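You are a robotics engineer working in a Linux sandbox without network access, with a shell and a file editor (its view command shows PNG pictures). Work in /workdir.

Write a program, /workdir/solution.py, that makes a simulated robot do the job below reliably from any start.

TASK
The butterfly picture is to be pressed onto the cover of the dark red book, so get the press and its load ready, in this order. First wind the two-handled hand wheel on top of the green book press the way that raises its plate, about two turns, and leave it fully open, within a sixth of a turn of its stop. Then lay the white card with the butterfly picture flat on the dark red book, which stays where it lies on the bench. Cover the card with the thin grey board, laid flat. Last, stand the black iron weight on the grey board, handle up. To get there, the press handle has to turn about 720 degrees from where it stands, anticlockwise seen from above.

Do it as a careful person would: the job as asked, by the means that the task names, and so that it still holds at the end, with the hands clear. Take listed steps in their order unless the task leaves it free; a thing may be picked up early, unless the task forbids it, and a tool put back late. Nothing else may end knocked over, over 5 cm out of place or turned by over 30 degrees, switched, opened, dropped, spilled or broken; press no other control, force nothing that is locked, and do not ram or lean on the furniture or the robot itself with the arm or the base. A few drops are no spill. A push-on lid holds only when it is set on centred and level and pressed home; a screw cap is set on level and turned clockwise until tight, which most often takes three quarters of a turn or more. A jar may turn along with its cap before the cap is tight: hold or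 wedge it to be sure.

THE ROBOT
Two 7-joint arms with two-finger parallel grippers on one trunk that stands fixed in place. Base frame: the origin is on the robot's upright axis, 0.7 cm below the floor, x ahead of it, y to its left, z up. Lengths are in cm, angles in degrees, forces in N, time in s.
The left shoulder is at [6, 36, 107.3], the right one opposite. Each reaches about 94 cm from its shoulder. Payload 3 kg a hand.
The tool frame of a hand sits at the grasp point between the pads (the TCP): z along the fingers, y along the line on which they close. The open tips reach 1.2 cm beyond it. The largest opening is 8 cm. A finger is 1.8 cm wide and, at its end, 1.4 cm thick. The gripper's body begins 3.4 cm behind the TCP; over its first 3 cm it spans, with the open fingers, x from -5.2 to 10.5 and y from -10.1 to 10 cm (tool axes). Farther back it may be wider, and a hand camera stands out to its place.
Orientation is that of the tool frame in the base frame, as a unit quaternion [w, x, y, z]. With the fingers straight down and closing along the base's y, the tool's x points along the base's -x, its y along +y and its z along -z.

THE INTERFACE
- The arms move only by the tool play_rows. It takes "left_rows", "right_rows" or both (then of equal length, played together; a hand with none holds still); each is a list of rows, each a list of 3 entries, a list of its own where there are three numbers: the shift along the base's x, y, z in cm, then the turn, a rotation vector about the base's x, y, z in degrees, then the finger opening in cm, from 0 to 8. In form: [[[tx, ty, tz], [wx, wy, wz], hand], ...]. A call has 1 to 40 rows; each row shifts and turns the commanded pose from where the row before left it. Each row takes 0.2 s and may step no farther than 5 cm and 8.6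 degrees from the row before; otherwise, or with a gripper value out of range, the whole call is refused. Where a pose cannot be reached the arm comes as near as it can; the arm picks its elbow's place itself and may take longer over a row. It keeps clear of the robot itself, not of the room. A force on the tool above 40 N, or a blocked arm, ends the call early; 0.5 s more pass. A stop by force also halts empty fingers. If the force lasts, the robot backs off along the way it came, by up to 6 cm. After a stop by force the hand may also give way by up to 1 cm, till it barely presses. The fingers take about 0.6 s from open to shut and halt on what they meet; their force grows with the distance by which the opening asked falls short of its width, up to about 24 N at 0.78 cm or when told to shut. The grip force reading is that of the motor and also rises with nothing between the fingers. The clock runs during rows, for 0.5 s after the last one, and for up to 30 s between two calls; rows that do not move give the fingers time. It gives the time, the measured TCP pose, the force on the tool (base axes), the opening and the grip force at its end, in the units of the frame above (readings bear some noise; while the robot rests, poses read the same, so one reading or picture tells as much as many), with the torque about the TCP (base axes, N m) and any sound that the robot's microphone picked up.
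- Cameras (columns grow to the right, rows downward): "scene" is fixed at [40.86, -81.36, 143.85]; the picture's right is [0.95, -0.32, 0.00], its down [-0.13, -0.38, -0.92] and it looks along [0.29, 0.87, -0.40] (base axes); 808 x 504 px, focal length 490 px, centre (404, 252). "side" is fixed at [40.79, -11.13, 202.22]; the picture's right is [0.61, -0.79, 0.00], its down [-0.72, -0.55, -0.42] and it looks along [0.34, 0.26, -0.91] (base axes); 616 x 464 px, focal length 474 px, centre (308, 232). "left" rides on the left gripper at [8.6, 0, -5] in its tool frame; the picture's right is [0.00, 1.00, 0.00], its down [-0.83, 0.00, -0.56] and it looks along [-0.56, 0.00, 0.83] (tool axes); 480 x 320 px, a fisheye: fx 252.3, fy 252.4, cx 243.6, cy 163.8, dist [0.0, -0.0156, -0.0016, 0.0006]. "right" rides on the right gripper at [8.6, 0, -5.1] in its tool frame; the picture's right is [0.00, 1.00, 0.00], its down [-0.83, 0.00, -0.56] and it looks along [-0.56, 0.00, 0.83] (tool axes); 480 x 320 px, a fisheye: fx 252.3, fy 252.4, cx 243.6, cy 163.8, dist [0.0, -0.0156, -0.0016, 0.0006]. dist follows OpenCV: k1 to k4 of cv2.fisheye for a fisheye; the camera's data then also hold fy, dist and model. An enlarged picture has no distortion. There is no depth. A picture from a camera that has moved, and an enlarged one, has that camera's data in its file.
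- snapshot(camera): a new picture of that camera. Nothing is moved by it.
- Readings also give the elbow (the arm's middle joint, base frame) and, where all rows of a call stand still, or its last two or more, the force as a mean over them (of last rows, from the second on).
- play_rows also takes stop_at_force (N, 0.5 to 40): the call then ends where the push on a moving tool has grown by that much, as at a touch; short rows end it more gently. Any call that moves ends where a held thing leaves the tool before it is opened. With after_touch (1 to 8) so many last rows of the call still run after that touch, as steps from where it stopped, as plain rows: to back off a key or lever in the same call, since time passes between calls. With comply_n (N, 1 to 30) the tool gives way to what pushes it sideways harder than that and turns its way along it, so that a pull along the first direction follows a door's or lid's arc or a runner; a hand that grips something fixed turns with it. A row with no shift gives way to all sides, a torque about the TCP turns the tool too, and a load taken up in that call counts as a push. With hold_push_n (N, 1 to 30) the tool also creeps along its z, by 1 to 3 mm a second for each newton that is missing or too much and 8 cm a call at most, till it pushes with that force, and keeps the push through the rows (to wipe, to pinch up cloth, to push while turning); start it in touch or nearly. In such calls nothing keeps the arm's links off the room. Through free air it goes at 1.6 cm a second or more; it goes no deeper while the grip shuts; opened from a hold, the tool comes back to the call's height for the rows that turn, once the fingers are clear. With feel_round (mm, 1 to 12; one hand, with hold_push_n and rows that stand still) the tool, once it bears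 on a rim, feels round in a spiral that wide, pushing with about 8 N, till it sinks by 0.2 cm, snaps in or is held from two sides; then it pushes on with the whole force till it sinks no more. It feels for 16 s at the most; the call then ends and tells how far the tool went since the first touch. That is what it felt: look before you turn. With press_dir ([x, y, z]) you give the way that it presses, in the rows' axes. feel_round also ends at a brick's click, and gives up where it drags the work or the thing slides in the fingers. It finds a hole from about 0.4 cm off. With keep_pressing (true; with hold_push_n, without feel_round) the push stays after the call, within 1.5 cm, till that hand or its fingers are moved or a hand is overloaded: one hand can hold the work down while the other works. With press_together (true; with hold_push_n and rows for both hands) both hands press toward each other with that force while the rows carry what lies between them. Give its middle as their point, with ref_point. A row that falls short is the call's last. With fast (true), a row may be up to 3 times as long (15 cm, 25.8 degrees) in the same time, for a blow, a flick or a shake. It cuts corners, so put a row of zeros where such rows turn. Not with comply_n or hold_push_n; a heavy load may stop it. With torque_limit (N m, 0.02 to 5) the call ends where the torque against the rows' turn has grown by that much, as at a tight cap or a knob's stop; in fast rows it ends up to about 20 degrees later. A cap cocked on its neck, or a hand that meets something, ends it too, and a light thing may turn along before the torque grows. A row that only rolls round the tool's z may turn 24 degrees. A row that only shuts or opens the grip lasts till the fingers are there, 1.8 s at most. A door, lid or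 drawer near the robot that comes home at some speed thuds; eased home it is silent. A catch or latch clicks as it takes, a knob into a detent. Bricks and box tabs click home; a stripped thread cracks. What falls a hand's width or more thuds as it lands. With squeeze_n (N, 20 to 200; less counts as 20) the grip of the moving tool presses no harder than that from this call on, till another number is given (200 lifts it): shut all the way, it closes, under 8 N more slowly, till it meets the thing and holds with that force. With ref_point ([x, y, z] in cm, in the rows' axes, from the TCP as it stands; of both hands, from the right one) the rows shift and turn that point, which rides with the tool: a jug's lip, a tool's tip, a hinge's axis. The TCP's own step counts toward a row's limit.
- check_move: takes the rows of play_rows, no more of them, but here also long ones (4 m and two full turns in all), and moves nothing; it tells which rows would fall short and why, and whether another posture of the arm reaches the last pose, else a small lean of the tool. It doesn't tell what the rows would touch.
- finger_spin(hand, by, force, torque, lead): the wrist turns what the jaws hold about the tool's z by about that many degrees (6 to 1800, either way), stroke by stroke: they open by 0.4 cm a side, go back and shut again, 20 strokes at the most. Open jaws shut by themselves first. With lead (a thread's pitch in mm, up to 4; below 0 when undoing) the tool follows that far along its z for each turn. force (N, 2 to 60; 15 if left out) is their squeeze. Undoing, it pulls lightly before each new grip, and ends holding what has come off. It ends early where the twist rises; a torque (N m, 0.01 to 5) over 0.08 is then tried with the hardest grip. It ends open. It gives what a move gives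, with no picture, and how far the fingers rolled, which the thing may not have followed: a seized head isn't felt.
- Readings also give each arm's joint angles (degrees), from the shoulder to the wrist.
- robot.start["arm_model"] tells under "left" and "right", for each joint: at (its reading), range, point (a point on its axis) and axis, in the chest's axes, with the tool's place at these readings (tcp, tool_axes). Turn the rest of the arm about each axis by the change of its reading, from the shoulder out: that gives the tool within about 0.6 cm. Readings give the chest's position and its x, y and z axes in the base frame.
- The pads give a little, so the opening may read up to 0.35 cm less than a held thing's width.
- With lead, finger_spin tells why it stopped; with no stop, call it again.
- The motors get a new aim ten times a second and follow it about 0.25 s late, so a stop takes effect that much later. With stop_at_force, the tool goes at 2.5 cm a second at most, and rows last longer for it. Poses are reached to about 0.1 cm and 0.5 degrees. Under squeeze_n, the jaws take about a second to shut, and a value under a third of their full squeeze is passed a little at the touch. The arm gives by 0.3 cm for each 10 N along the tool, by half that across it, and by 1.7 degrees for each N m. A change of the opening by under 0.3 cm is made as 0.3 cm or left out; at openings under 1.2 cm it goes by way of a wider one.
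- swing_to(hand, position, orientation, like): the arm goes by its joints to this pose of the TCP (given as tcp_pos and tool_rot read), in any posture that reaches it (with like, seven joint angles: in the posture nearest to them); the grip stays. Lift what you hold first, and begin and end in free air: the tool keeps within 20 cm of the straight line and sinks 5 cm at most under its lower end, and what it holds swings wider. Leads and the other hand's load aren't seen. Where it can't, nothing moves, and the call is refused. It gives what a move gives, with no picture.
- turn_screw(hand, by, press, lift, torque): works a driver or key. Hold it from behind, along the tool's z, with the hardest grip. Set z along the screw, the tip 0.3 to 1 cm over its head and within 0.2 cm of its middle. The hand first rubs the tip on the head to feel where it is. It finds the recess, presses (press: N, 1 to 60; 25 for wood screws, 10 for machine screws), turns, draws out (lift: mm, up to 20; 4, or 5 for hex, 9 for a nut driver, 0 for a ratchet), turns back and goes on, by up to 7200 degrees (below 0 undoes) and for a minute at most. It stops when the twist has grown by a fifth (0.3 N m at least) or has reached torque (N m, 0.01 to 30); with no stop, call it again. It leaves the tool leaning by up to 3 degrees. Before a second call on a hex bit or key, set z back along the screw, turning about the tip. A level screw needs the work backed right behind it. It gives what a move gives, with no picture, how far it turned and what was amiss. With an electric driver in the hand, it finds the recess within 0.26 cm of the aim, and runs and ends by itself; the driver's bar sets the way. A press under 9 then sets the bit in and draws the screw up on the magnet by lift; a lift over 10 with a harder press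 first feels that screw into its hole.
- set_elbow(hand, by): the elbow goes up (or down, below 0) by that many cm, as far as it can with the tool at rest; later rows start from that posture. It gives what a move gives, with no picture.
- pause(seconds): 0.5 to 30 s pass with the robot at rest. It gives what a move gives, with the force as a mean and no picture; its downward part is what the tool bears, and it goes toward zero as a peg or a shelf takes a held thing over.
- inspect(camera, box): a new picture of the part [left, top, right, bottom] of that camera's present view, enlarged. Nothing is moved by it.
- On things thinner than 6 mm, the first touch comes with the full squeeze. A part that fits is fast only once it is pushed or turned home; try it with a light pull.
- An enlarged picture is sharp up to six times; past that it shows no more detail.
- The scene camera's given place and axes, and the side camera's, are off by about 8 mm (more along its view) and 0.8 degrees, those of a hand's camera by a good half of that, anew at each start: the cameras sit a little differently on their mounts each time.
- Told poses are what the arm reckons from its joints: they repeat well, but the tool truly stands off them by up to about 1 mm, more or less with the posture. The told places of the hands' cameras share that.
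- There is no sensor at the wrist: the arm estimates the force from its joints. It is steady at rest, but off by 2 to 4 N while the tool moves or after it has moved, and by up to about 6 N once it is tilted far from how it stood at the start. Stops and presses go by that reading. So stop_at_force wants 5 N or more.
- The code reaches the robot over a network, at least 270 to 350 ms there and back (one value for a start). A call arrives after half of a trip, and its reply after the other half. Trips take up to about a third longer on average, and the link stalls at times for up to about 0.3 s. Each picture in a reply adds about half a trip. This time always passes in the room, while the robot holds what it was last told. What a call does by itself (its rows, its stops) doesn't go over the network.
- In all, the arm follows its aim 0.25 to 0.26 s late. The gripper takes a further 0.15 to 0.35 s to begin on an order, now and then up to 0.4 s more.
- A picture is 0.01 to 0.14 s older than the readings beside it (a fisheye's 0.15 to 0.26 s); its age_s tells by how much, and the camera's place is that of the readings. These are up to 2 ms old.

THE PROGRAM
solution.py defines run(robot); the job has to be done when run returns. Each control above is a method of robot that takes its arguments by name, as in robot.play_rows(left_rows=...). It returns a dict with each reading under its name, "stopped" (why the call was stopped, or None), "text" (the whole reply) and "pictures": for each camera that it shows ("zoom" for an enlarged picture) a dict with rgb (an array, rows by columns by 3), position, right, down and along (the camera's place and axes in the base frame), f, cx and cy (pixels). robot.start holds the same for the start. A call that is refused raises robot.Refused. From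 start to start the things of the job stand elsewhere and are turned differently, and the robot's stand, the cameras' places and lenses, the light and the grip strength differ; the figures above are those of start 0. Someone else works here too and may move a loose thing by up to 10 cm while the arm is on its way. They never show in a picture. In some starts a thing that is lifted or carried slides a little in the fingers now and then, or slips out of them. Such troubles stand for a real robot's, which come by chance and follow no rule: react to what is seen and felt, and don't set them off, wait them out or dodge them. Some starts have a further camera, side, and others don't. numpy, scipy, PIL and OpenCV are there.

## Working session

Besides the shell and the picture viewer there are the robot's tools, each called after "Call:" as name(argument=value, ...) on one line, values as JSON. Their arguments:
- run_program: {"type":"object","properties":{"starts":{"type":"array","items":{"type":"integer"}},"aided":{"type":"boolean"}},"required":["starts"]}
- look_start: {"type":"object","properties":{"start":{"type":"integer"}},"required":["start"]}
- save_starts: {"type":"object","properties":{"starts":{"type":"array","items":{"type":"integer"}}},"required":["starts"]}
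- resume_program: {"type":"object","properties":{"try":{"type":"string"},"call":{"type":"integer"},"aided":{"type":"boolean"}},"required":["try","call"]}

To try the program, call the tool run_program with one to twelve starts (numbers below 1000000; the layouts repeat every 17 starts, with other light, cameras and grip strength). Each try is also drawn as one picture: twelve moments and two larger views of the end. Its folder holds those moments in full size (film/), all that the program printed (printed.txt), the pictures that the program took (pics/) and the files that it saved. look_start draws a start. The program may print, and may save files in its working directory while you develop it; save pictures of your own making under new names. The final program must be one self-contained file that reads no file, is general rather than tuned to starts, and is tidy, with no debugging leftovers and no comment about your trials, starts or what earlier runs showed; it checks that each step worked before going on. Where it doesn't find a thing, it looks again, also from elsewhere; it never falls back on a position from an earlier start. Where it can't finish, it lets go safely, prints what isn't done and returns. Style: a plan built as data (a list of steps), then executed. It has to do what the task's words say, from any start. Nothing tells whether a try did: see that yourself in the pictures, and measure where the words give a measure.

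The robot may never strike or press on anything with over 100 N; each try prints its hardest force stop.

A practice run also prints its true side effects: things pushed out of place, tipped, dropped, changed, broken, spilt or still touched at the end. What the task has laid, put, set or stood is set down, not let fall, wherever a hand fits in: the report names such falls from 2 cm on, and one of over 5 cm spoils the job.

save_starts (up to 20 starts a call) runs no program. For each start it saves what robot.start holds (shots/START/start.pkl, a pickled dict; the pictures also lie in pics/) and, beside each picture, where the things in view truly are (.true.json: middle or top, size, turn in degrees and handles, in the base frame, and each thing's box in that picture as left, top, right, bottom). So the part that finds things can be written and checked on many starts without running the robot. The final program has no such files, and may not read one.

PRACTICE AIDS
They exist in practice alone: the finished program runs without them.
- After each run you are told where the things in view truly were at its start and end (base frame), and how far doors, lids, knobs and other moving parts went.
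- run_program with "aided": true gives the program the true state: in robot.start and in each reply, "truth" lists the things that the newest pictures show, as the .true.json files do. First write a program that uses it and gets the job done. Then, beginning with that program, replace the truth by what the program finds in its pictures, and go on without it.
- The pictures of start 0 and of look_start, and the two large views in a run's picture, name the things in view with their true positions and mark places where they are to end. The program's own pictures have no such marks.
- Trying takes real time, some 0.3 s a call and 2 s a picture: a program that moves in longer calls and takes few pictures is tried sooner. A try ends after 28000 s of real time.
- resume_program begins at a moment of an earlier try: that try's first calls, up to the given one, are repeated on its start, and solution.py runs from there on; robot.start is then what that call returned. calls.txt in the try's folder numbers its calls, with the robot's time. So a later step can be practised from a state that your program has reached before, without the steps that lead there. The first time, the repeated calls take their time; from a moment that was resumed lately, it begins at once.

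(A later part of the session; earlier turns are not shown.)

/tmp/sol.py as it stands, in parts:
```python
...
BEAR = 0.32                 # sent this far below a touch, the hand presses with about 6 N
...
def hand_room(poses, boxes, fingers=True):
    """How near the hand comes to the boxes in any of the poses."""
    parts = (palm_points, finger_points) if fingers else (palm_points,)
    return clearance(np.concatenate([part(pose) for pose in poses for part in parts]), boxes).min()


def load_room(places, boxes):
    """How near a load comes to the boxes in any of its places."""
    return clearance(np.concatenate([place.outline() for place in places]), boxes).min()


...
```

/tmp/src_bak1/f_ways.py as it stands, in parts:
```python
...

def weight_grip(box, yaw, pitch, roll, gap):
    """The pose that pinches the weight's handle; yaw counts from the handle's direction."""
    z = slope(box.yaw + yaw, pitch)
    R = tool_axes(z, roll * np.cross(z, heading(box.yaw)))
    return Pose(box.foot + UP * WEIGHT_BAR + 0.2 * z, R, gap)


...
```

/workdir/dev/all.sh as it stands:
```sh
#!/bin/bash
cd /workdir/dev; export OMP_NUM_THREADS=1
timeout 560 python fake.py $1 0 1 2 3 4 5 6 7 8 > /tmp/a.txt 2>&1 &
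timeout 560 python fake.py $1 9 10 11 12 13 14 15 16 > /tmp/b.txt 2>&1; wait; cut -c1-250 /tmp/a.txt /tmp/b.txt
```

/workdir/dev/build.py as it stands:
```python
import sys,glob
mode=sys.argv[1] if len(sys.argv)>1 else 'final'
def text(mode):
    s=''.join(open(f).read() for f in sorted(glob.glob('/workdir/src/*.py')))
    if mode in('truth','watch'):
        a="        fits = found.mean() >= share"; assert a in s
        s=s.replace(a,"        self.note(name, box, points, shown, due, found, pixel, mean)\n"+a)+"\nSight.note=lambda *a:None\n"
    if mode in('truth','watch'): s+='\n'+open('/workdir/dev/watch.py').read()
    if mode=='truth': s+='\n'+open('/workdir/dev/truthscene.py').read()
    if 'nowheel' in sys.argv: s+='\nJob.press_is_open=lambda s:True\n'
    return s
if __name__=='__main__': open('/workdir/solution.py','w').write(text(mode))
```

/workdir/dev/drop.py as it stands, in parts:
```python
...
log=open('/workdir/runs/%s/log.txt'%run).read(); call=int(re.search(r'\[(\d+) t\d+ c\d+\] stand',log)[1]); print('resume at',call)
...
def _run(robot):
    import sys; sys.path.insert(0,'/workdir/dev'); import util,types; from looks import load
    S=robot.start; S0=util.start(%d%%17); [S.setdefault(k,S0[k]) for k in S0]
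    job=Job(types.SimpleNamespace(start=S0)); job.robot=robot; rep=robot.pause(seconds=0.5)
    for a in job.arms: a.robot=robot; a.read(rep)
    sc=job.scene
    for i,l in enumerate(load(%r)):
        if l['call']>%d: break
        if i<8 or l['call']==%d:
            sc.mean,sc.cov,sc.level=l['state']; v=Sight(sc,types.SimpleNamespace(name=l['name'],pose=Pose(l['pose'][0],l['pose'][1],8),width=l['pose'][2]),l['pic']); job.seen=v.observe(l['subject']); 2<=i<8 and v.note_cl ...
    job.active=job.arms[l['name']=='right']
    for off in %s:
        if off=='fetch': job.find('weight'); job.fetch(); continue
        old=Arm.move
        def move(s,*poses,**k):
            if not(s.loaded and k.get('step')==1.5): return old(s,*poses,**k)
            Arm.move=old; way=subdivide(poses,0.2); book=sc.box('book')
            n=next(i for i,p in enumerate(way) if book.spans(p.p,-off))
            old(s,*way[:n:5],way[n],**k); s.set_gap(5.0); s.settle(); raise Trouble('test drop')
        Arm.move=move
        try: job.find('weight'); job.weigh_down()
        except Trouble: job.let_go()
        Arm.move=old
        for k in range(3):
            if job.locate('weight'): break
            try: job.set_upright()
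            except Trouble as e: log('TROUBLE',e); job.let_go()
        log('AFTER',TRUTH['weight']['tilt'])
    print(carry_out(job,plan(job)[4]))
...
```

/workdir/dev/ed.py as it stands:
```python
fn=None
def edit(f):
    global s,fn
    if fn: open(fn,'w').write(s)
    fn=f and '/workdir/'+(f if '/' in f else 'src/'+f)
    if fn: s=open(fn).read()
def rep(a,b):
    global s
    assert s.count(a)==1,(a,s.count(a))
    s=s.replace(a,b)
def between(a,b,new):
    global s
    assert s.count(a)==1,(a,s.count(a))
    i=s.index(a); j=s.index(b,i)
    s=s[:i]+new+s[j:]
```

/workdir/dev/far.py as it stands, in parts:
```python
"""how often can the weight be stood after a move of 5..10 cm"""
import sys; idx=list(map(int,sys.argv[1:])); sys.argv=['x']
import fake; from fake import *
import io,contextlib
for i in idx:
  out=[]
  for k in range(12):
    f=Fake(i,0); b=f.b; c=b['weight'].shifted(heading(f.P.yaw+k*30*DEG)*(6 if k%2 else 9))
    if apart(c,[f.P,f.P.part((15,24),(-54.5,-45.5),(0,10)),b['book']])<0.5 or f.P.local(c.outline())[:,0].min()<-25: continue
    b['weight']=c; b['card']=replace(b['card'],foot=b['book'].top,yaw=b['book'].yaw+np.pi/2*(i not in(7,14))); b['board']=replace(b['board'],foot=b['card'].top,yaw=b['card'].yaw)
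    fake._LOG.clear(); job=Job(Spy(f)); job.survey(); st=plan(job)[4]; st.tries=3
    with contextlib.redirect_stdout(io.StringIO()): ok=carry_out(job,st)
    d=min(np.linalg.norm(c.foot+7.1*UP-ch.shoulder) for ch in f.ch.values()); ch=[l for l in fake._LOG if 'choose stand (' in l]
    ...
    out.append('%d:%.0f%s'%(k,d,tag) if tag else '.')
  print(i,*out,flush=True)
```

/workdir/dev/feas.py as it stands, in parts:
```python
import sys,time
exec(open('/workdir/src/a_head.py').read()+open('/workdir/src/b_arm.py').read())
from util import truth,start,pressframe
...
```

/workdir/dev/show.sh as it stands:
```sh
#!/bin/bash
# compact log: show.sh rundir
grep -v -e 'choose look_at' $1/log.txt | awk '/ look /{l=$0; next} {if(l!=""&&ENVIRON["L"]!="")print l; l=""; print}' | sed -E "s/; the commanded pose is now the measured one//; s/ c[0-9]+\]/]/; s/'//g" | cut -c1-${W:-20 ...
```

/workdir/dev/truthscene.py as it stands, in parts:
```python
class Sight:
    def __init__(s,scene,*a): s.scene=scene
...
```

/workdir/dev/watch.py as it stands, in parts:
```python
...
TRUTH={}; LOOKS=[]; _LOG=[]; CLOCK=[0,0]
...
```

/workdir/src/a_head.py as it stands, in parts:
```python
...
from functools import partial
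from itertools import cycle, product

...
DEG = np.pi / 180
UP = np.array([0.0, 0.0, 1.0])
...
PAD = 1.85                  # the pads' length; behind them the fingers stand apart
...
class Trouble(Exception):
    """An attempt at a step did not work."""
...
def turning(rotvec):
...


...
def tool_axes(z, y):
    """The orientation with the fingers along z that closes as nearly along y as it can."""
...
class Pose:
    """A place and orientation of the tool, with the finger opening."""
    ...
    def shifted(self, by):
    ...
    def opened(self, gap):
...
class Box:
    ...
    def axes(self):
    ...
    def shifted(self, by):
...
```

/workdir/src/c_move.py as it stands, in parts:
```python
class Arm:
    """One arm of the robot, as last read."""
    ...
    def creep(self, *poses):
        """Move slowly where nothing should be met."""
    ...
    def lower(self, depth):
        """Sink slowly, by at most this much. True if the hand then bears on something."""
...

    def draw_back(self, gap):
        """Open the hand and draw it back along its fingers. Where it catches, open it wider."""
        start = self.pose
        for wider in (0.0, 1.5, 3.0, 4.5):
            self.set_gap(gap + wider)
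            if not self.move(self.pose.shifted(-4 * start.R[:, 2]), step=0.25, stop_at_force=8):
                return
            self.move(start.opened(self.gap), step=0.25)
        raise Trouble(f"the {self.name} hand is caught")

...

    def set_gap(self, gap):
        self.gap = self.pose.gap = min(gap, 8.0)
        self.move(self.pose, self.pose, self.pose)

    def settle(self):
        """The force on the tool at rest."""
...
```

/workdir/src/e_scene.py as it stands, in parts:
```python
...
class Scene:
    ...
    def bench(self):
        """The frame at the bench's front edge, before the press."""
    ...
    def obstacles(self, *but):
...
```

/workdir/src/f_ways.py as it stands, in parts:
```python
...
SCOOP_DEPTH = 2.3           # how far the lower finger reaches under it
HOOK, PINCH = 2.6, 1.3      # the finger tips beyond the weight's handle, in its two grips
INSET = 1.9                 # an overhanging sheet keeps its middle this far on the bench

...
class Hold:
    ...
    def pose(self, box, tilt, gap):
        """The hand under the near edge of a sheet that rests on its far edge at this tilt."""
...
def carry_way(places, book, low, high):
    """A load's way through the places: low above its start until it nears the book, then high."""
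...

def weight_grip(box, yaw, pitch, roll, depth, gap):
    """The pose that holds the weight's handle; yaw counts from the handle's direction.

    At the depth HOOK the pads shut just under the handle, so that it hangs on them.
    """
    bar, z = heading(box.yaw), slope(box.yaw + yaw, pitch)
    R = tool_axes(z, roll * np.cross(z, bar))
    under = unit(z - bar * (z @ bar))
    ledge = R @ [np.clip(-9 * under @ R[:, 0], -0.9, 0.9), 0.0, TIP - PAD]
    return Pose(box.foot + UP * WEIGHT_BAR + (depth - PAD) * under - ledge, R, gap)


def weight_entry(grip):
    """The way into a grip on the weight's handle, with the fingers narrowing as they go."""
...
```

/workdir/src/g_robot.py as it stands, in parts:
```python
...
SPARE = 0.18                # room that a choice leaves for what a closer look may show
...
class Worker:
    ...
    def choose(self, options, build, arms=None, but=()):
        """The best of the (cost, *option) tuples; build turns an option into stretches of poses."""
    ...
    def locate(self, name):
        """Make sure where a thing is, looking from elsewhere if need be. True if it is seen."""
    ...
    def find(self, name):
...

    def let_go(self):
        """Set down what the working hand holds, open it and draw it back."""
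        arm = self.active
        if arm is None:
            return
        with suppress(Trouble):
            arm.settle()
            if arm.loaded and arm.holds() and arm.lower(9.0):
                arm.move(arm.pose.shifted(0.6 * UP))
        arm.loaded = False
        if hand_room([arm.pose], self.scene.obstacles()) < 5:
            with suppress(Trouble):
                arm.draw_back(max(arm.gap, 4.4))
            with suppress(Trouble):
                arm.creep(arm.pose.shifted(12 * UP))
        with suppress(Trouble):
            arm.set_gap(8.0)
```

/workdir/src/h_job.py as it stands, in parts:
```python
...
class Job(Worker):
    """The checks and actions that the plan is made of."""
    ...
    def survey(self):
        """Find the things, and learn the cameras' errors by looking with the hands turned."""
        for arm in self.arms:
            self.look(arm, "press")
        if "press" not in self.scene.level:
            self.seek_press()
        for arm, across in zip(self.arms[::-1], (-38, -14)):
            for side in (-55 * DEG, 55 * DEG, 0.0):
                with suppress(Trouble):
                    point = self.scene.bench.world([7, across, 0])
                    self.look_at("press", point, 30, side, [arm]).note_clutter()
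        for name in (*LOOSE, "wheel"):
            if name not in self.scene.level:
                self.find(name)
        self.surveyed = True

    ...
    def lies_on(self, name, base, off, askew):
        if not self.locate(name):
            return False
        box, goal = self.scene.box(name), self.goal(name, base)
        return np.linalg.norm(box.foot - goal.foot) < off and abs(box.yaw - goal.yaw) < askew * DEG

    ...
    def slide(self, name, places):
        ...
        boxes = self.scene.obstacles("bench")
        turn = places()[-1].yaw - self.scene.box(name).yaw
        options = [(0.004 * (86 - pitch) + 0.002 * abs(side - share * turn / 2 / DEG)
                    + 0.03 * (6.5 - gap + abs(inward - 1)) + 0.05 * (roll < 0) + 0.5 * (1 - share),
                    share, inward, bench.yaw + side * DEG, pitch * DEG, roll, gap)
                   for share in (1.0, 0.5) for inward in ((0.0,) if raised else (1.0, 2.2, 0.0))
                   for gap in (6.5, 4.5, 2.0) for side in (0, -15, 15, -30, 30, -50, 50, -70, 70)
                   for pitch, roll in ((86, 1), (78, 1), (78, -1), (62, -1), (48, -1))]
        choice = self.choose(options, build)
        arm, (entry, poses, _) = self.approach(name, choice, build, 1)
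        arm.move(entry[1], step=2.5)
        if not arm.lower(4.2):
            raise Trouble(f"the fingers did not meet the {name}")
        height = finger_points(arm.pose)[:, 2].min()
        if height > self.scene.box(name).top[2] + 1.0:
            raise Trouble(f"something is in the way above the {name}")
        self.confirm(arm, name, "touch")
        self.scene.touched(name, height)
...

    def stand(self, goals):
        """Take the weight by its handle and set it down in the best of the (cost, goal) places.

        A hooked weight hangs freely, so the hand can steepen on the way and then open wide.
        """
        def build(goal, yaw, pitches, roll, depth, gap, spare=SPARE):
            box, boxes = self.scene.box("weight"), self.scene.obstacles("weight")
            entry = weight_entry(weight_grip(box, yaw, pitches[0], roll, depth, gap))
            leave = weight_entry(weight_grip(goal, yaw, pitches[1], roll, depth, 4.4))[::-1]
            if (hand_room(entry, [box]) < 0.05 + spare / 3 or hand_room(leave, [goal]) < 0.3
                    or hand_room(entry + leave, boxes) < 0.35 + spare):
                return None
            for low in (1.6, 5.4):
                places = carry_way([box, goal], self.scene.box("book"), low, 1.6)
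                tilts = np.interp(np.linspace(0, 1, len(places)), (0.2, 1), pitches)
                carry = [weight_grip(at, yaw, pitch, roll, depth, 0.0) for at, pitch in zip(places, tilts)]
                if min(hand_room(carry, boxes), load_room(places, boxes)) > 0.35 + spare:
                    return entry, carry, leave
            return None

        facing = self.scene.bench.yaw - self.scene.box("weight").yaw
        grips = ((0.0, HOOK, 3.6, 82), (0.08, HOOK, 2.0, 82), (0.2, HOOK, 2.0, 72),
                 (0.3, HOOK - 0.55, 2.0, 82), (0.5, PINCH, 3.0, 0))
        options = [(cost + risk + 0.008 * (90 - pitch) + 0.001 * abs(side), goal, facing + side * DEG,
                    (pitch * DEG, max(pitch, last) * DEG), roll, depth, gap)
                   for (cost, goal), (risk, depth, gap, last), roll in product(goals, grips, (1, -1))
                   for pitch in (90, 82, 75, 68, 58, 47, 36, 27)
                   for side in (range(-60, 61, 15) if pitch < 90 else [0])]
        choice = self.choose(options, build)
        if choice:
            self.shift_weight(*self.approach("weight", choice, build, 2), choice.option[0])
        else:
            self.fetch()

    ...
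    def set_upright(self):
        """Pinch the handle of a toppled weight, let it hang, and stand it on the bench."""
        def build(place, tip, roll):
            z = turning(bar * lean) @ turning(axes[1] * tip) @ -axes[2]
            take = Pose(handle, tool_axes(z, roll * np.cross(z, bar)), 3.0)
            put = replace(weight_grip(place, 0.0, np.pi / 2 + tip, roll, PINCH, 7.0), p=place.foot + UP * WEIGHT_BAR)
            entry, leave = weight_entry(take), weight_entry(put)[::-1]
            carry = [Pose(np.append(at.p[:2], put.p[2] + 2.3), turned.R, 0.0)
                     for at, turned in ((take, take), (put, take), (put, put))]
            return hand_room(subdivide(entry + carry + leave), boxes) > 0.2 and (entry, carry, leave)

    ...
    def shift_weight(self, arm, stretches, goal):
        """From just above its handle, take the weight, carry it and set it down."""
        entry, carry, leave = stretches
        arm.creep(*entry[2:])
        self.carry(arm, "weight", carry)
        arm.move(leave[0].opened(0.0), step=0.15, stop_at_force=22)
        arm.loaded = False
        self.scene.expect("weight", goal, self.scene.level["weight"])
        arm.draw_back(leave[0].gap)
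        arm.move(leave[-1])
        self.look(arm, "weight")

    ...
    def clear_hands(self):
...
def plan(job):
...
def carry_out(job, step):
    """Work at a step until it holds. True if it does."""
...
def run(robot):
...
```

```bash
cd /workdir; L=1 dev/show.sh runs/031_start20 | sed -E 's/ (book)\([^]]*\]//g' | cut -c1-200; cd dev;  python - <<'E'
from ed import *
edit('h_job.py')
rep('''(0.2, HOOK, 2.0, 72),
                 (0.3, HOOK - 0.55, 2.0, 82), (0.5, PINCH, 3.0, 0))''','(0.2, HOOK, 2.0, 72))')
edit(None)
E
export OMP_NUM_THREADS=1; (timeout 570 python far.py 9 1 2 > /tmp/a.txt 2>&1 & timeout 570 python far.py 11 14 16 12 > /tmp/b.txt 2>&1; wait); cut -c1-250 /tmp/a.txt /tmp/b.txt
```

```text
[1 t278] stand
[1 t278]  choose stand (0.94, right, , (16.81 -28.61 3.80 -90.0) 0.49 90/90 -1 2.60 3.60)
[5 t287]  look right weight(24.95 -42.79 0.00 -27.9)e[0.06 0.00 0.03 -0.0]
[11 t301] TROUBLE weigh_down test drop
[20 t322]  drew back 5.0 6.5 [ 0.  -1.   0.2]
[24 t332]  look right board(16.62 -27.75 3.55 -88.4)e[-0.02 0.14 0.08 -0.6] weight(22.46 -41.03 0.00 -17.3)e[-0.03 0.12 0.03 -3.4]
[24 t332] AFTER 0
[24 t332] stand
[24 t332]  choose stand (0.93, right, , (16.62 -27.75 3.80 -88.4) 0.30 90/90 1 2.60 3.60)
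[28 t343]  look right weight(22.42 -41.12 0.00 -14.5)e[-0.08 0.03 0.03 -0.6]
[34 t358] TROUBLE weigh_down test drop
[43 t379]  drew back 5.0 6.5 [ 0.7 -0.8  0.9]
[47 t392]  look right board(16.58 -27.73 3.55 -88.4)e[-0.06 0.16 0.08 -0.6] weight(22.08 -34.97 3.80 -37.8)e[-0.07 0.07 0.03 0.0]
[47 t392] AFTER 0
[47 t392] stand
[47 t392]  choose stand (0.95, right, , (16.58 -27.73 3.80 -88.4) 0.66 90/90 -1 2.60 3.60)
[51 t399]  look right board(16.59 -27.77 3.55 -88.4)e[-0.05 0.12 0.08 -0.5] weight(22.08 -34.95 3.80 -37.7)e[-0.06 0.09 0.03 0.1]
[55 t411]  carried weight 0.0 31.5 [  0.   -1.1 -12.2] to (16.62 -27.70 3.80 -88.7)
[58 t422]  drew back 4.4 4.4 [-0.8  0.8  0.3]
[60 t424]  look right board(16.60 -27.77 3.55 -88.3)e[-0.05 0.12 0.08 -0.4] weight(16.43 -27.84 3.80 -88.4)e[-0.13 0.06 0.03 1.5]
[60 t424] TRUE card[ 0.35 -0.47  3.4 ]-88/0 board[0.4  0.03 0.1 ]0/0 weight[ 0.01 -0.1   0.3 ]-2/0 wheel 720.0
[60 t424] end
9 0:102!! 1:99!! 2:100!! 3:95F . . . . 9:92F 11:98!!
1 0:96!! 1:94F 2:94F 3:90F . . . . .
2 . . . . . . .
11 . . . . . . 10:95F
14 . . . . . 8:92F 9:94!! 10:98!!
16 1:94F 2:94F . . . . . . 11:93F
12 2:91F . . . . . .
```

```bash
cd /workdir/dev;  python - <<'E'
from ed import *
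edit('h_job.py')
between('    def stand(self, goals):','        choice = self.choose(options, build)\n        if choice:','''    def stand(self, goals):
        """Hook the weight by its handle and set it down in the best of the (cost, goal) places.

        It hangs freely, so the hand can steepen on the way, to have room for opening wide.
        """
        def build(goal, yaw, pitches, roll, gap, spare=SPARE):
            box, boxes = self.scene.box("weight"), self.scene.obstacles("weight")
            entry = weight_entry(weight_grip(box, yaw, pitches[0], roll, gap))
            leave = weight_entry(weight_grip(goal, yaw, pitches[1], roll, 4.4))[::-1]
            if (hand_room(entry, [box]) < 0.05 + spare / 3 or hand_room(leave, [goal]) < 0.3
                    or hand_room(entry + leave, boxes) < 0.35 + spare):
                return None
            for low in (1.6, 5.4):
                places = carry_way([box, goal], self.scene.box("book"), low, 1.6)
                tilts = np.interp(np.linspace(0, 1, len(places)), (0.2, 1), pitches)
                carry = [weight_grip(at, yaw, pitch, roll, 0.0) for at, pitch in zip(places, tilts)]
                if min(hand_room(carry, boxes), load_room(places, boxes)) > 0.35 + spare:
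                    return entry, carry, leave
            return None

        facing = self.scene.bench.yaw - self.scene.box("weight").yaw
        grips = ((0.0, 3.6, 82), (0.08, 2.0, 82), (0.2, 2.0, 72))       # cost, gap, least last pitch
        options = [(cost + risk + 0.008 * (90 - pitch) + 0.001 * abs(side),
                    goal, facing + side * DEG, (pitch * DEG, max(pitch, last) * DEG), roll, gap)
                   for (cost, goal), (risk, gap, last), roll in product(goals, grips, (1, -1))
                   for pitch in (90, 82, 75, 68, 58, 47, 36)
                   for side in (range(-60, 61, 15) if pitch < 90 else [0])]
''')
rep("weight_grip(place, 0.0, np.pi / 2 + tip, roll, PINCH, 7.0)","weight_grip(place, 0.0, np.pi / 2 + tip, roll, 7.0)")
edit('f_ways.py')
rep("HOOK, PINCH = 2.6, 1.3      # the finger tips beyond the weight's handle, in its two grips\n","HOOK = 0.75                 # the pads shut this far below the middle of the weight's handle\n")
between('def weight_grip','    bar, z =','''def weight_grip(box, yaw, pitch, roll, gap):
    """The pose in which the pads shut just under the weight's handle, for it to hang on them.

    Yaw counts from the handle's direction.
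    """
''')
rep("(depth - PAD) * under","HOOK * under")
edit('dev/drop.py')
rep("        old=Arm.move\n","""        if isinstance(off,str):
            box=job.find('weight'); sg=1 if off=='+' else -1; n=box.axes[1]*sg; R=tool_axes(-UP,box.axes[1]*np.sign(box.axes[1][1])); arm=job.active
            p=Pose(box.foot+UP*7.3-n*2.5,R,0.0); arm.move(p.shifted(12*UP)); arm.move(p,step=1); arm.move(p.shifted(n*4),p.shifted(n*8.5-UP*2.2),step=0.3); arm.move(arm.pose.shifted(20*UP).opened(8)); job.seen=set()
            print(off,job.locate('weight'),TRUTH['weight']['tilt'])
            for k in range(3):
                if job.locate('weight'): break
                try: job.set_upright()
                except Trouble as e: log('TROUBLE',e); job.let_go()
            log('AFTER',TRUTH['weight']['tilt']); continue
        old=Arm.move
""")
rep("s.set_gap(5.0); s.settle();","s.set_gap(8.0); s.settle(); s.loaded=False;")
edit(None)
E
python drop.py 026_start39 "['+', '-', 1.0]"
```

```text
resume at 92
```

Call:
resume_program(try="026_start39", call=92, aided=true)

```text
start 39: the program ran to its end; ended at 639 s after 188 calls; force stops 0; side effects: iron weight tipped; iron weight on the floor; iron weight was dropped, not set down; picture: runs/032_start39/film.png
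truly, at the start (base frame, cm): press handle middle [82.6, 16.3, 108.9], turned to 720.0 degrees (shut 0.0, open 2340.0); mounted butterfly drawing middle [62.7, 18.7, 81.6], turned 96.0 degrees; red book middle [72.0, -12.6, 83.2], turned 85.0 degrees; cover board middle [57.8, -29.8, 81.7], turned 173.0 degrees; iron weight middle [72.1, -35.8, 85.4], turned -133.0 degrees
truly, at the end (base frame, cm): press handle middle [82.6, 16.3, 108.9], turned to 720.0 degrees (shut 0.0, open 2340.0); mounted butterfly drawing middle [71.5, -12.5, 85.0], turned 85.0 degrees; red book middle [72.0, -12.6, 83.2], turned 85.0 degrees; cover board middle [75.6, -23.8, 84.2], turned -168.0 degrees; iron weight middle [29.5, 22.8, 2.0], turned -125.0 degrees; pen pot middle [98.2, -33.9, 86.4], turned 85.0 degrees; endpaper middle [69.5, -52.8, 81.5], its own corners [[82.9, -65.0, 81.5], [85.5, -44.2, 81.5], [56.0, -40.5, 81.5], [53.4, -61.4, 81.5]], 100% lying open; press platen middle [82.6, 16.3, 89.9], slid to 2.0 (shut 0.0, open 6.5); left bench drawer middle [74.0, 5.3, 69.0], slid to 2.76 (shut 0.0, open 32.0)
truly, parts that move: press handle turns from 0 (shut) to 2340 (open) degrees: 720 at the start, 720 to 720 on the way, 720 at the end; press platen slides from 0 (shut) to 65 (open) mm: 20 at the start, 20 to 20 on the way, 20 at the end; left bench drawer slides from 0 (shut) to 320 (open) mm: 27.6 at the start, 27.6 to 27.6 on the way, 27.6 at the end; right bench drawer slides from 0 (shut) to 320 (open) mm: 0 at the start, 0 to 0 on the way, 0 at the end
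+ True 0
- True 0
stand the weight on the board: the weight is not to be seen
False
```

```bash
cd /workdir; dev/show.sh runs/032_start39 | grep -v MISSED | sed -E 's/ (book)\([^]]*\]//g' | cut -c1-200
```

```text
[7 t234] AFTER 0
[13 t252] AFTER 0
[13 t252] stand
[13 t252]  choose stand (0.78, right, swing 93, (16.51 -29.36 3.80 -89.6) -0.95 90/90 1 3.60)
[25 t279] TROUBLE weigh_down test drop
[28 t285]  drew back 8.0 8.0 [ -0.8  -0.3 -14. ]
[65 t362]  fit [ 16.15 -28.66  10.31] tilt 64 euler [112.24  58.02 -33.91] (true, array([ 16.41, -33.94,  20.91]), 2, np.float64(1.9537501407904516)) 16
[65 t362]  choose set_upright (0.41, right, swing 81, (19.14 -46.34 0.00 -67.8) -0.35 1)
[73 t386]  carried weight 0.0 15.8 [ -0.1  -0.8 -13.6] to (19.02 -46.09 0.00 -73.3)
[76 t396]  drew back 7.0 7.0 [ -1.9  -1.4 -13.8]
[94 t432]   SOUND [heard: thud, thud]
[112 t468] TROUBLE the weight is not to be seen
[142 t532]  fit [ 22.48 -37.57   4.87] tilt 36 euler [100.73  -4.91 -36.09] (true, array([-28.27,   2.16, -79.6 ]), 90, np.float64(-120.06939323526815)) 38
[142 t532]  choose set_upright (0.84, right, , (24.64 -44.89 0.00 -79.3) 0.00 1)
[147 t547] TROUBLE the weight is not in the hand
[150 t554]  drew back 4.4 4.4 [-0.6 -0.1 -0.4]
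[152 t562] AFTER 90
[186 t634] TROUBLE weigh_down the weight is not to be seen
[188 t639] TRUE card[ 0.51 -0.06  3.4 ]-90/0 board[-10.9   -5.07  -3.4 ]17/16 weight[-55.17 -35.4  -82.  ]-47/90 wheel 720.0
[188 t639] end
```

```bash
cd /workdir/dev;  python - <<'E'
from ed import *
edit('c_move.py')
between('    def draw_back(self, gap):','    def set_gap','''    def unload(self):
        """Sink until what hangs from the hand rests on something, and a little farther."""
        for _ in range(35):
            rests = not self.burdened()
            self.move(self.pose.shifted(-BEAR * UP), step=0.15)
            if rests:
                return
        raise Trouble(f"the {self.name} hand's load finds no rest")

    def draw_back(self, gap):
        """Open the hand and draw it back along its fingers. Where it catches, open it wider."""
        for wider in (0.0, 1.5, 3.0, 4.5):
            self.set_gap(gap + wider)
            start = self.pose
            caught = self.move(start.shifted(-4 * start.R[:, 2]), step=0.25, stop_at_force=8)
            if not (caught or self.burdened()):
                return
            self.move(start, step=0.25)
            if self.burdened():
                self.unload()
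        raise Trouble(f"the {self.name} hand is caught")

    def burdened(self):
        return self.force[2] < -8

    def holds(self):
        """Whether something is between the pads, or hangs from them."""
        return self.width > 0.04 and self.squeeze > 5 or self.burdened()

''')
edit('g_robot.py')
between('    def let_go(self):','        with suppress(Trouble):\n            arm.set_gap(8.0)','''    def let_go(self):
        """Set down what the working hand holds, open it and draw it back. True if it is free."""
        arm = self.active
        if arm is None:
            return True
        with suppress(Trouble):
            arm.settle()
            if arm.loaded and arm.burdened():
                arm.unload()
            elif arm.loaded and arm.holds():
                arm.lower(9.0)
        arm.loaded = False
        if hand_room([arm.pose], self.scene.obstacles()) < 5:
            try:
                arm.draw_back(max(arm.gap, 4.4))
            except Trouble:
                return False
            with suppress(Trouble):
                arm.creep(arm.pose.shifted(12 * UP))
''')
rep('''        with suppress(Trouble):
            arm.set_gap(8.0)
''','''        with suppress(Trouble):
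            arm.set_gap(8.0)
        return True
''')
edit('h_job.py')
rep('''        arm.move(leave[0].opened(0.0), step=0.15, stop_at_force=22)
''','''        arm.move(leave[0].opened(0.0).shifted(-0.2 * UP), step=0.15, stop_at_force=22)
        arm.unload()
''')
edit(None)
E
sed -n '/^def carry_out/,$p' ../src/h_job.py
```

```text
def carry_out(job, step):
    """Work at a step until it holds. True if it does."""
    for left in range(step.tries, -1, -1):
        try:
            if step.done():
                return True
            if left:
                step.act()
        except (Trouble, job.robot.Refused) as trouble:
            print(f"{step.words}: {trouble}")
            job.let_go()
            if isinstance(trouble, Lost):
                break
    return False


def run(robot):
    job = Job(robot)
    steps = plan(job)
    for done, step in enumerate(steps):
        if not carry_out(job, step):
            with suppress(Trouble):
                job.clear_hands()
            print("Not done: " + "; ".join(rest.words for rest in steps[done:]))
            return
        print(f"Done: {step.words}")
```

```bash
cd /workdir/dev;  python - <<'E'
from ed import *
edit('g_robot.py')
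rep("if arm.loaded and arm.burdened():","if arm.burdened():")
edit('h_job.py')
rep('''            job.let_go()
            if isinstance(trouble, Lost):
''','''            if not job.let_go() or isinstance(trouble, Lost):
''')
rep('''            with suppress(Trouble):
                job.clear_hands()
''','''            if job.let_go():
                carry_out(job, steps[-1])
''')
rep('''steps[done:]))''','''steps[done:] if rest is not steps[-1] or not rest.done()))''')
rep('''        if not self.locate(name):
            return False
''','''        if not (self.locate(name) and base in self.scene.level):
            return False
''')
between('def run(robot):','        print(f"Done','''def run(robot):
    job = Job(robot)
    *steps, finish = plan(job)
    left = list(dropwhile(partial(carry_out, job), steps))
    if not (job.let_go() and carry_out(job, finish)):
        left.append(finish)
    if left:
        print("Not done: " + "; ".join(step.words for step in left))
''')
rep('''        print(f"Done: {step.words}")\n''','')
rep('''            if step.done():
''','''            if step.done():
                print(f"Done: {step.words}")
''')
edit('a_head.py')
rep("import cycle, product","import cycle, dropwhile, product")
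edit('dev/drop.py')
between("            p=Pose(box.foot+UP*7.3","            print(off,","""            p=Pose(box.foot+UP*7.1,R,4.0); arm.move(p.shifted(12*UP)); arm.move(p,step=1); arm.set_gap(0); e=box.foot+n*2.35
            arm.move(*[Pose(e+turning(np.cross(UP,n)*a*DEG)@(p.p-e),turning(np.cross(UP,n)*a*DEG*0.2)@R,0.0) for a in range(10,81,10)],step=0.4); arm.set_gap(3.0); arm.move(arm.pose.shifted(5*UP),step=0.5); arm.move(arm.pose.shifted(20*UP).opened(8)); job.seen=set()
""")
edit(None)
E
python drop.py 026_start39 "['+', '-', 1.0]"
```

```text
resume at 92
```

Call:
resume_program(try="026_start39", call=92, aided=true)

```text
start 39: the program crashed; ended at 230 s after 5 calls; force stops 1, the hardest at 61 N; side effects: iron weight is still touched; picture: runs/033_start39/film.png
truly, at the start (base frame, cm): press handle middle [82.6, 16.3, 108.9], turned to 720.0 degrees (shut 0.0, open 2340.0); mounted butterfly drawing middle [62.7, 18.7, 81.6], turned 96.0 degrees; red book middle [72.0, -12.6, 83.2], turned 85.0 degrees; cover board middle [57.8, -29.8, 81.7], turned 173.0 degrees; iron weight middle [72.1, -35.8, 85.4], turned -133.0 degrees
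truly, at the end (base frame, cm): press handle middle [82.6, 16.3, 108.9], turned to 720.0 degrees (shut 0.0, open 2340.0); red book middle [72.0, -12.6, 83.2], turned 85.0 degrees; cover board middle [71.5, -12.5, 85.2], turned 175.0 degrees; iron weight middle [67.1, -30.8, 85.8], turned -133.0 degrees; endpaper middle [69.5, -52.8, 81.5], its own corners [[82.9, -65.0, 81.5], [85.5, -44.2, 81.5], [56.0, -40.5, 81.5], [53.4, -61.4, 81.5]], 100% lying open; pen pot middle [98.2, -33.9, 86.4], turned 85.0 degrees; right bench drawer middle [70.8, -62.2, 69.0], slid to 0.0 (shut 0.0, open 32.0); left bench drawer middle [74.0, 5.3, 69.0], slid to 2.76 (shut 0.0, open 32.0)
truly, parts that move: press handle turns from 0 (shut) to 2340 (open) degrees: 720 at the start, 720 to 720 on the way, 720 at the end; press platen slides from 0 (shut) to 65 (open) mm: 20 at the start, 20 to 20 on the way, 20 at the end; left bench drawer slides from 0 (shut) to 320 (open) mm: 27.6 at the start, 27.6 to 27.6 on the way, 27.6 at the end; right bench drawer slides from 0 (shut) to 320 (open) mm: 0 at the start, 0 to 0 on the way, 0 at the end
Traceback (most recent call last):
  File "solution.py", line 1822, in run
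    try: _run(Spy(robot))
         ~~~~^^^^^^^^^^^^
  File "solution.py", line 1843, in _run
    arm.move(*[Pose(e+turning(np.cross(UP,n)*a*DEG)@(p.p-e),turning(np.cross(UP,n)*a*DEG*0.2)@R,0.0) for a in range(10,81,10)],step=0.4); arm.set_gap(3.0); arm.move(arm.pose.shifted(5*UP),step=0.5); arm.move(arm.pose.shifted(20*UP).opened(8)); job.seen=set()
    ~~~~~~~~^^^^^^^^^^^^^^^^^^^^^^^^^^^^^^^^^^^^^^^^^^^^^^^^^^^^^^^^^^^^^^^^^^^^^^^^^^^^^^^^^^^^^^^^^^^^^^^^^^^^^^^^^^^^^^^^^^^^^^^^^^^^
  File "solution.py", line 1766, in new
    try: r=old(self,*a,**k)
           ~~~^^^^^^^^^^^^^
  File "solution.py", line 395, in move
    raise Trouble(reply["stopped"])
<run_path>.Trouble: stopped in row 27 (right hand): the force on the tool passed its limit at 61 N (the readings are from after the stop); the commanded pose is now the measured one
```

```bash
cd /workdir; dev/show.sh runs/033_start39 | grep -v MISSED | sed -E 's/ (book)\([^]]*\]//g' | cut -c1-200
```

```text
[5 t230]   STOP play_rows stopped in row 27 (right hand): the force on the tool passed its limit at 61 N (the readings are from after the stop); the commanded pose is now the m
[5 t230] end
```

```bash
cd /workdir/dev;  python - <<'E'
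from ed import *
edit('dev/drop.py')
between("        if isinstance(off,str):","        old=Arm.move\n","        globals()['HOOK']=-0.8\n")
rep("        Arm.move=old\n        for k","        Arm.move=old; globals()['HOOK']=0.75\n        for k")
edit(None)
E
python drop.py 026_start39 "[1.0, 2.5, 0.2]"
```

```text
resume at 92
```

Call:
resume_program(try="026_start39", call=92, aided=true)

```text
start 39: the program ran to its end; ended at 565 s after 151 calls; force stops 0; side effects: none; picture: runs/034_start39/film.png
truly, at the start (base frame, cm): press handle middle [82.6, 16.3, 108.9], turned to 720.0 degrees (shut 0.0, open 2340.0); mounted butterfly drawing middle [62.7, 18.7, 81.6], turned 96.0 degrees; red book middle [72.0, -12.6, 83.2], turned 85.0 degrees; cover board middle [57.8, -29.8, 81.7], turned 173.0 degrees; iron weight middle [72.1, -35.8, 85.4], turned -133.0 degrees
truly, at the end (base frame, cm): press handle middle [82.6, 16.3, 108.9], turned to 720.0 degrees (shut 0.0, open 2340.0); mounted butterfly drawing middle [71.5, -12.5, 85.0], turned 85.0 degrees; red book middle [72.0, -12.5, 83.2], turned 85.0 degrees; cover board middle [71.5, -12.4, 85.2], turned 178.0 degrees; iron weight middle [71.5, -12.4, 89.1], turned -92.0 degrees; press platen middle [82.6, 16.3, 89.9], slid to 2.0 (shut 0.0, open 6.5); pen pot middle [98.2, -33.9, 86.4], turned 85.0 degrees
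truly, parts that move: press handle turns from 0 (shut) to 2340 (open) degrees: 720 at the start, 720 to 720 on the way, 720 at the end; press platen slides from 0 (shut) to 65 (open) mm: 20 at the start, 20 to 20 on the way, 20 at the end; left bench drawer slides from 0 (shut) to 320 (open) mm: 27.6 at the start, 27.6 to 27.6 on the way, 27.6 at the end; right bench drawer slides from 0 (shut) to 320 (open) mm: 0 at the start, 0 to 0 on the way, 0 at the end
Done: stand the weight on the board
True
```

```bash
cd /workdir; dev/show.sh runs/034_start39 | grep -v MISSED | sed -E 's/ (book)\([^]]*\]//g' | cut -c1-200
```

```text
[1 t212] stand
[1 t212]  choose stand (0.78, right, swing 97, (16.53 -29.39 3.80 -89.7) -0.91 90/90 1 3.60)
[3 t220]   swing err 12
[12 t237]   STOP play_rows stopped in row 11 (right hand): the held thing left the tool
[12 t237] TROUBLE weigh_down stopped in row 11 (right hand): the held thing left the tool
[15 t244]  drew back 4.4 4.4 [-0.9 -1.3 -0.2]
[19 t257] AFTER 0
[19 t257] stand
[19 t257]  choose stand (0.97, right, , (16.53 -29.37 3.80 -89.7) -1.05 90/90 1 3.60)
[27 t276]   STOP play_rows stopped in row 10 (right hand): the held thing left the tool
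[27 t276] TROUBLE weigh_down stopped in row 10 (right hand): the held thing left the tool
[30 t283]  drew back 4.4 4.4 [ 0.7 -1.1 -1.7]
[47 t324]   swing err 7
[67 t369]  fit [ 16.25 -36.5    8.68] tilt 27 euler [-105.31   -5.06   26.78] (true, array([ 17.07, -40.6 ,   5.8 ]), 27, np.float64(-104.07951208639774)) 17
[67 t369]  choose set_upright (0.84, right, , (17.83 -45.25 0.00 74.7) 0.00 1)
[72 t383] TROUBLE the weight is not in the hand
[75 t391]  drew back 4.4 4.4 [-1.3 -0.9 -0.7]
[111 t467]  fit [ 16.98 -40.49   5.76] tilt 28 euler [ 78.22 -27.37   3.79] (true, array([ 17.08, -40.6 ,   5.8 ]), 27, np.float64(-104.08728713541018)) 29
[111 t467]  choose set_upright (0.84, right, , (17.09 -46.72 0.00 78.2) 0.00 1)
[117 t485]  carried weight 1.01 20.5 [  0.1  -0.4 -13.2] to (17.06 -46.89 0.00 77.9)
[122 t500]  drew back 7.0 7.0 [ 0.3 -0.2 -1. ]
[124 t502] AFTER 0
[126 t507] slide board (14.31 -26.64 3.55 -74.8) -> (16.60 -29.39 3.55 -89.6)
[126 t507]  choose slide (0.90, right, , 1.00 0.00 0.44 1.50 1 6.50)
[132 t521]  touched board -0.09
[133 t525]  dragged [-1.2 -1.   6.1] z -0.01
[136 t529] AFTER 0
[136 t529] stand
[136 t529]  choose stand (0.98, right, , (16.60 -29.27 3.80 -86.6) -1.36 90/90 1 3.60)
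[144 t550]  carried weight 0.0 15.8 [ -0.3  -1.3 -13. ] to (16.51 -29.18 3.80 -86.8)
[149 t563]  drew back 4.4 4.4 [-0.1 -0.2 -0.7]
[151 t565] TRUE card[0.5  0.04 3.4 ]-90/0 board[0.1  0.01 0.2 ]3/0 weight[0.  0.  0.2]0/0 wheel 720.0
[151 t565] end
```

```bash
cd /workdir/dev; ./all.sh 0 | grep -v '\[\]$'; python build.py watch
```

```text
(no output)
```

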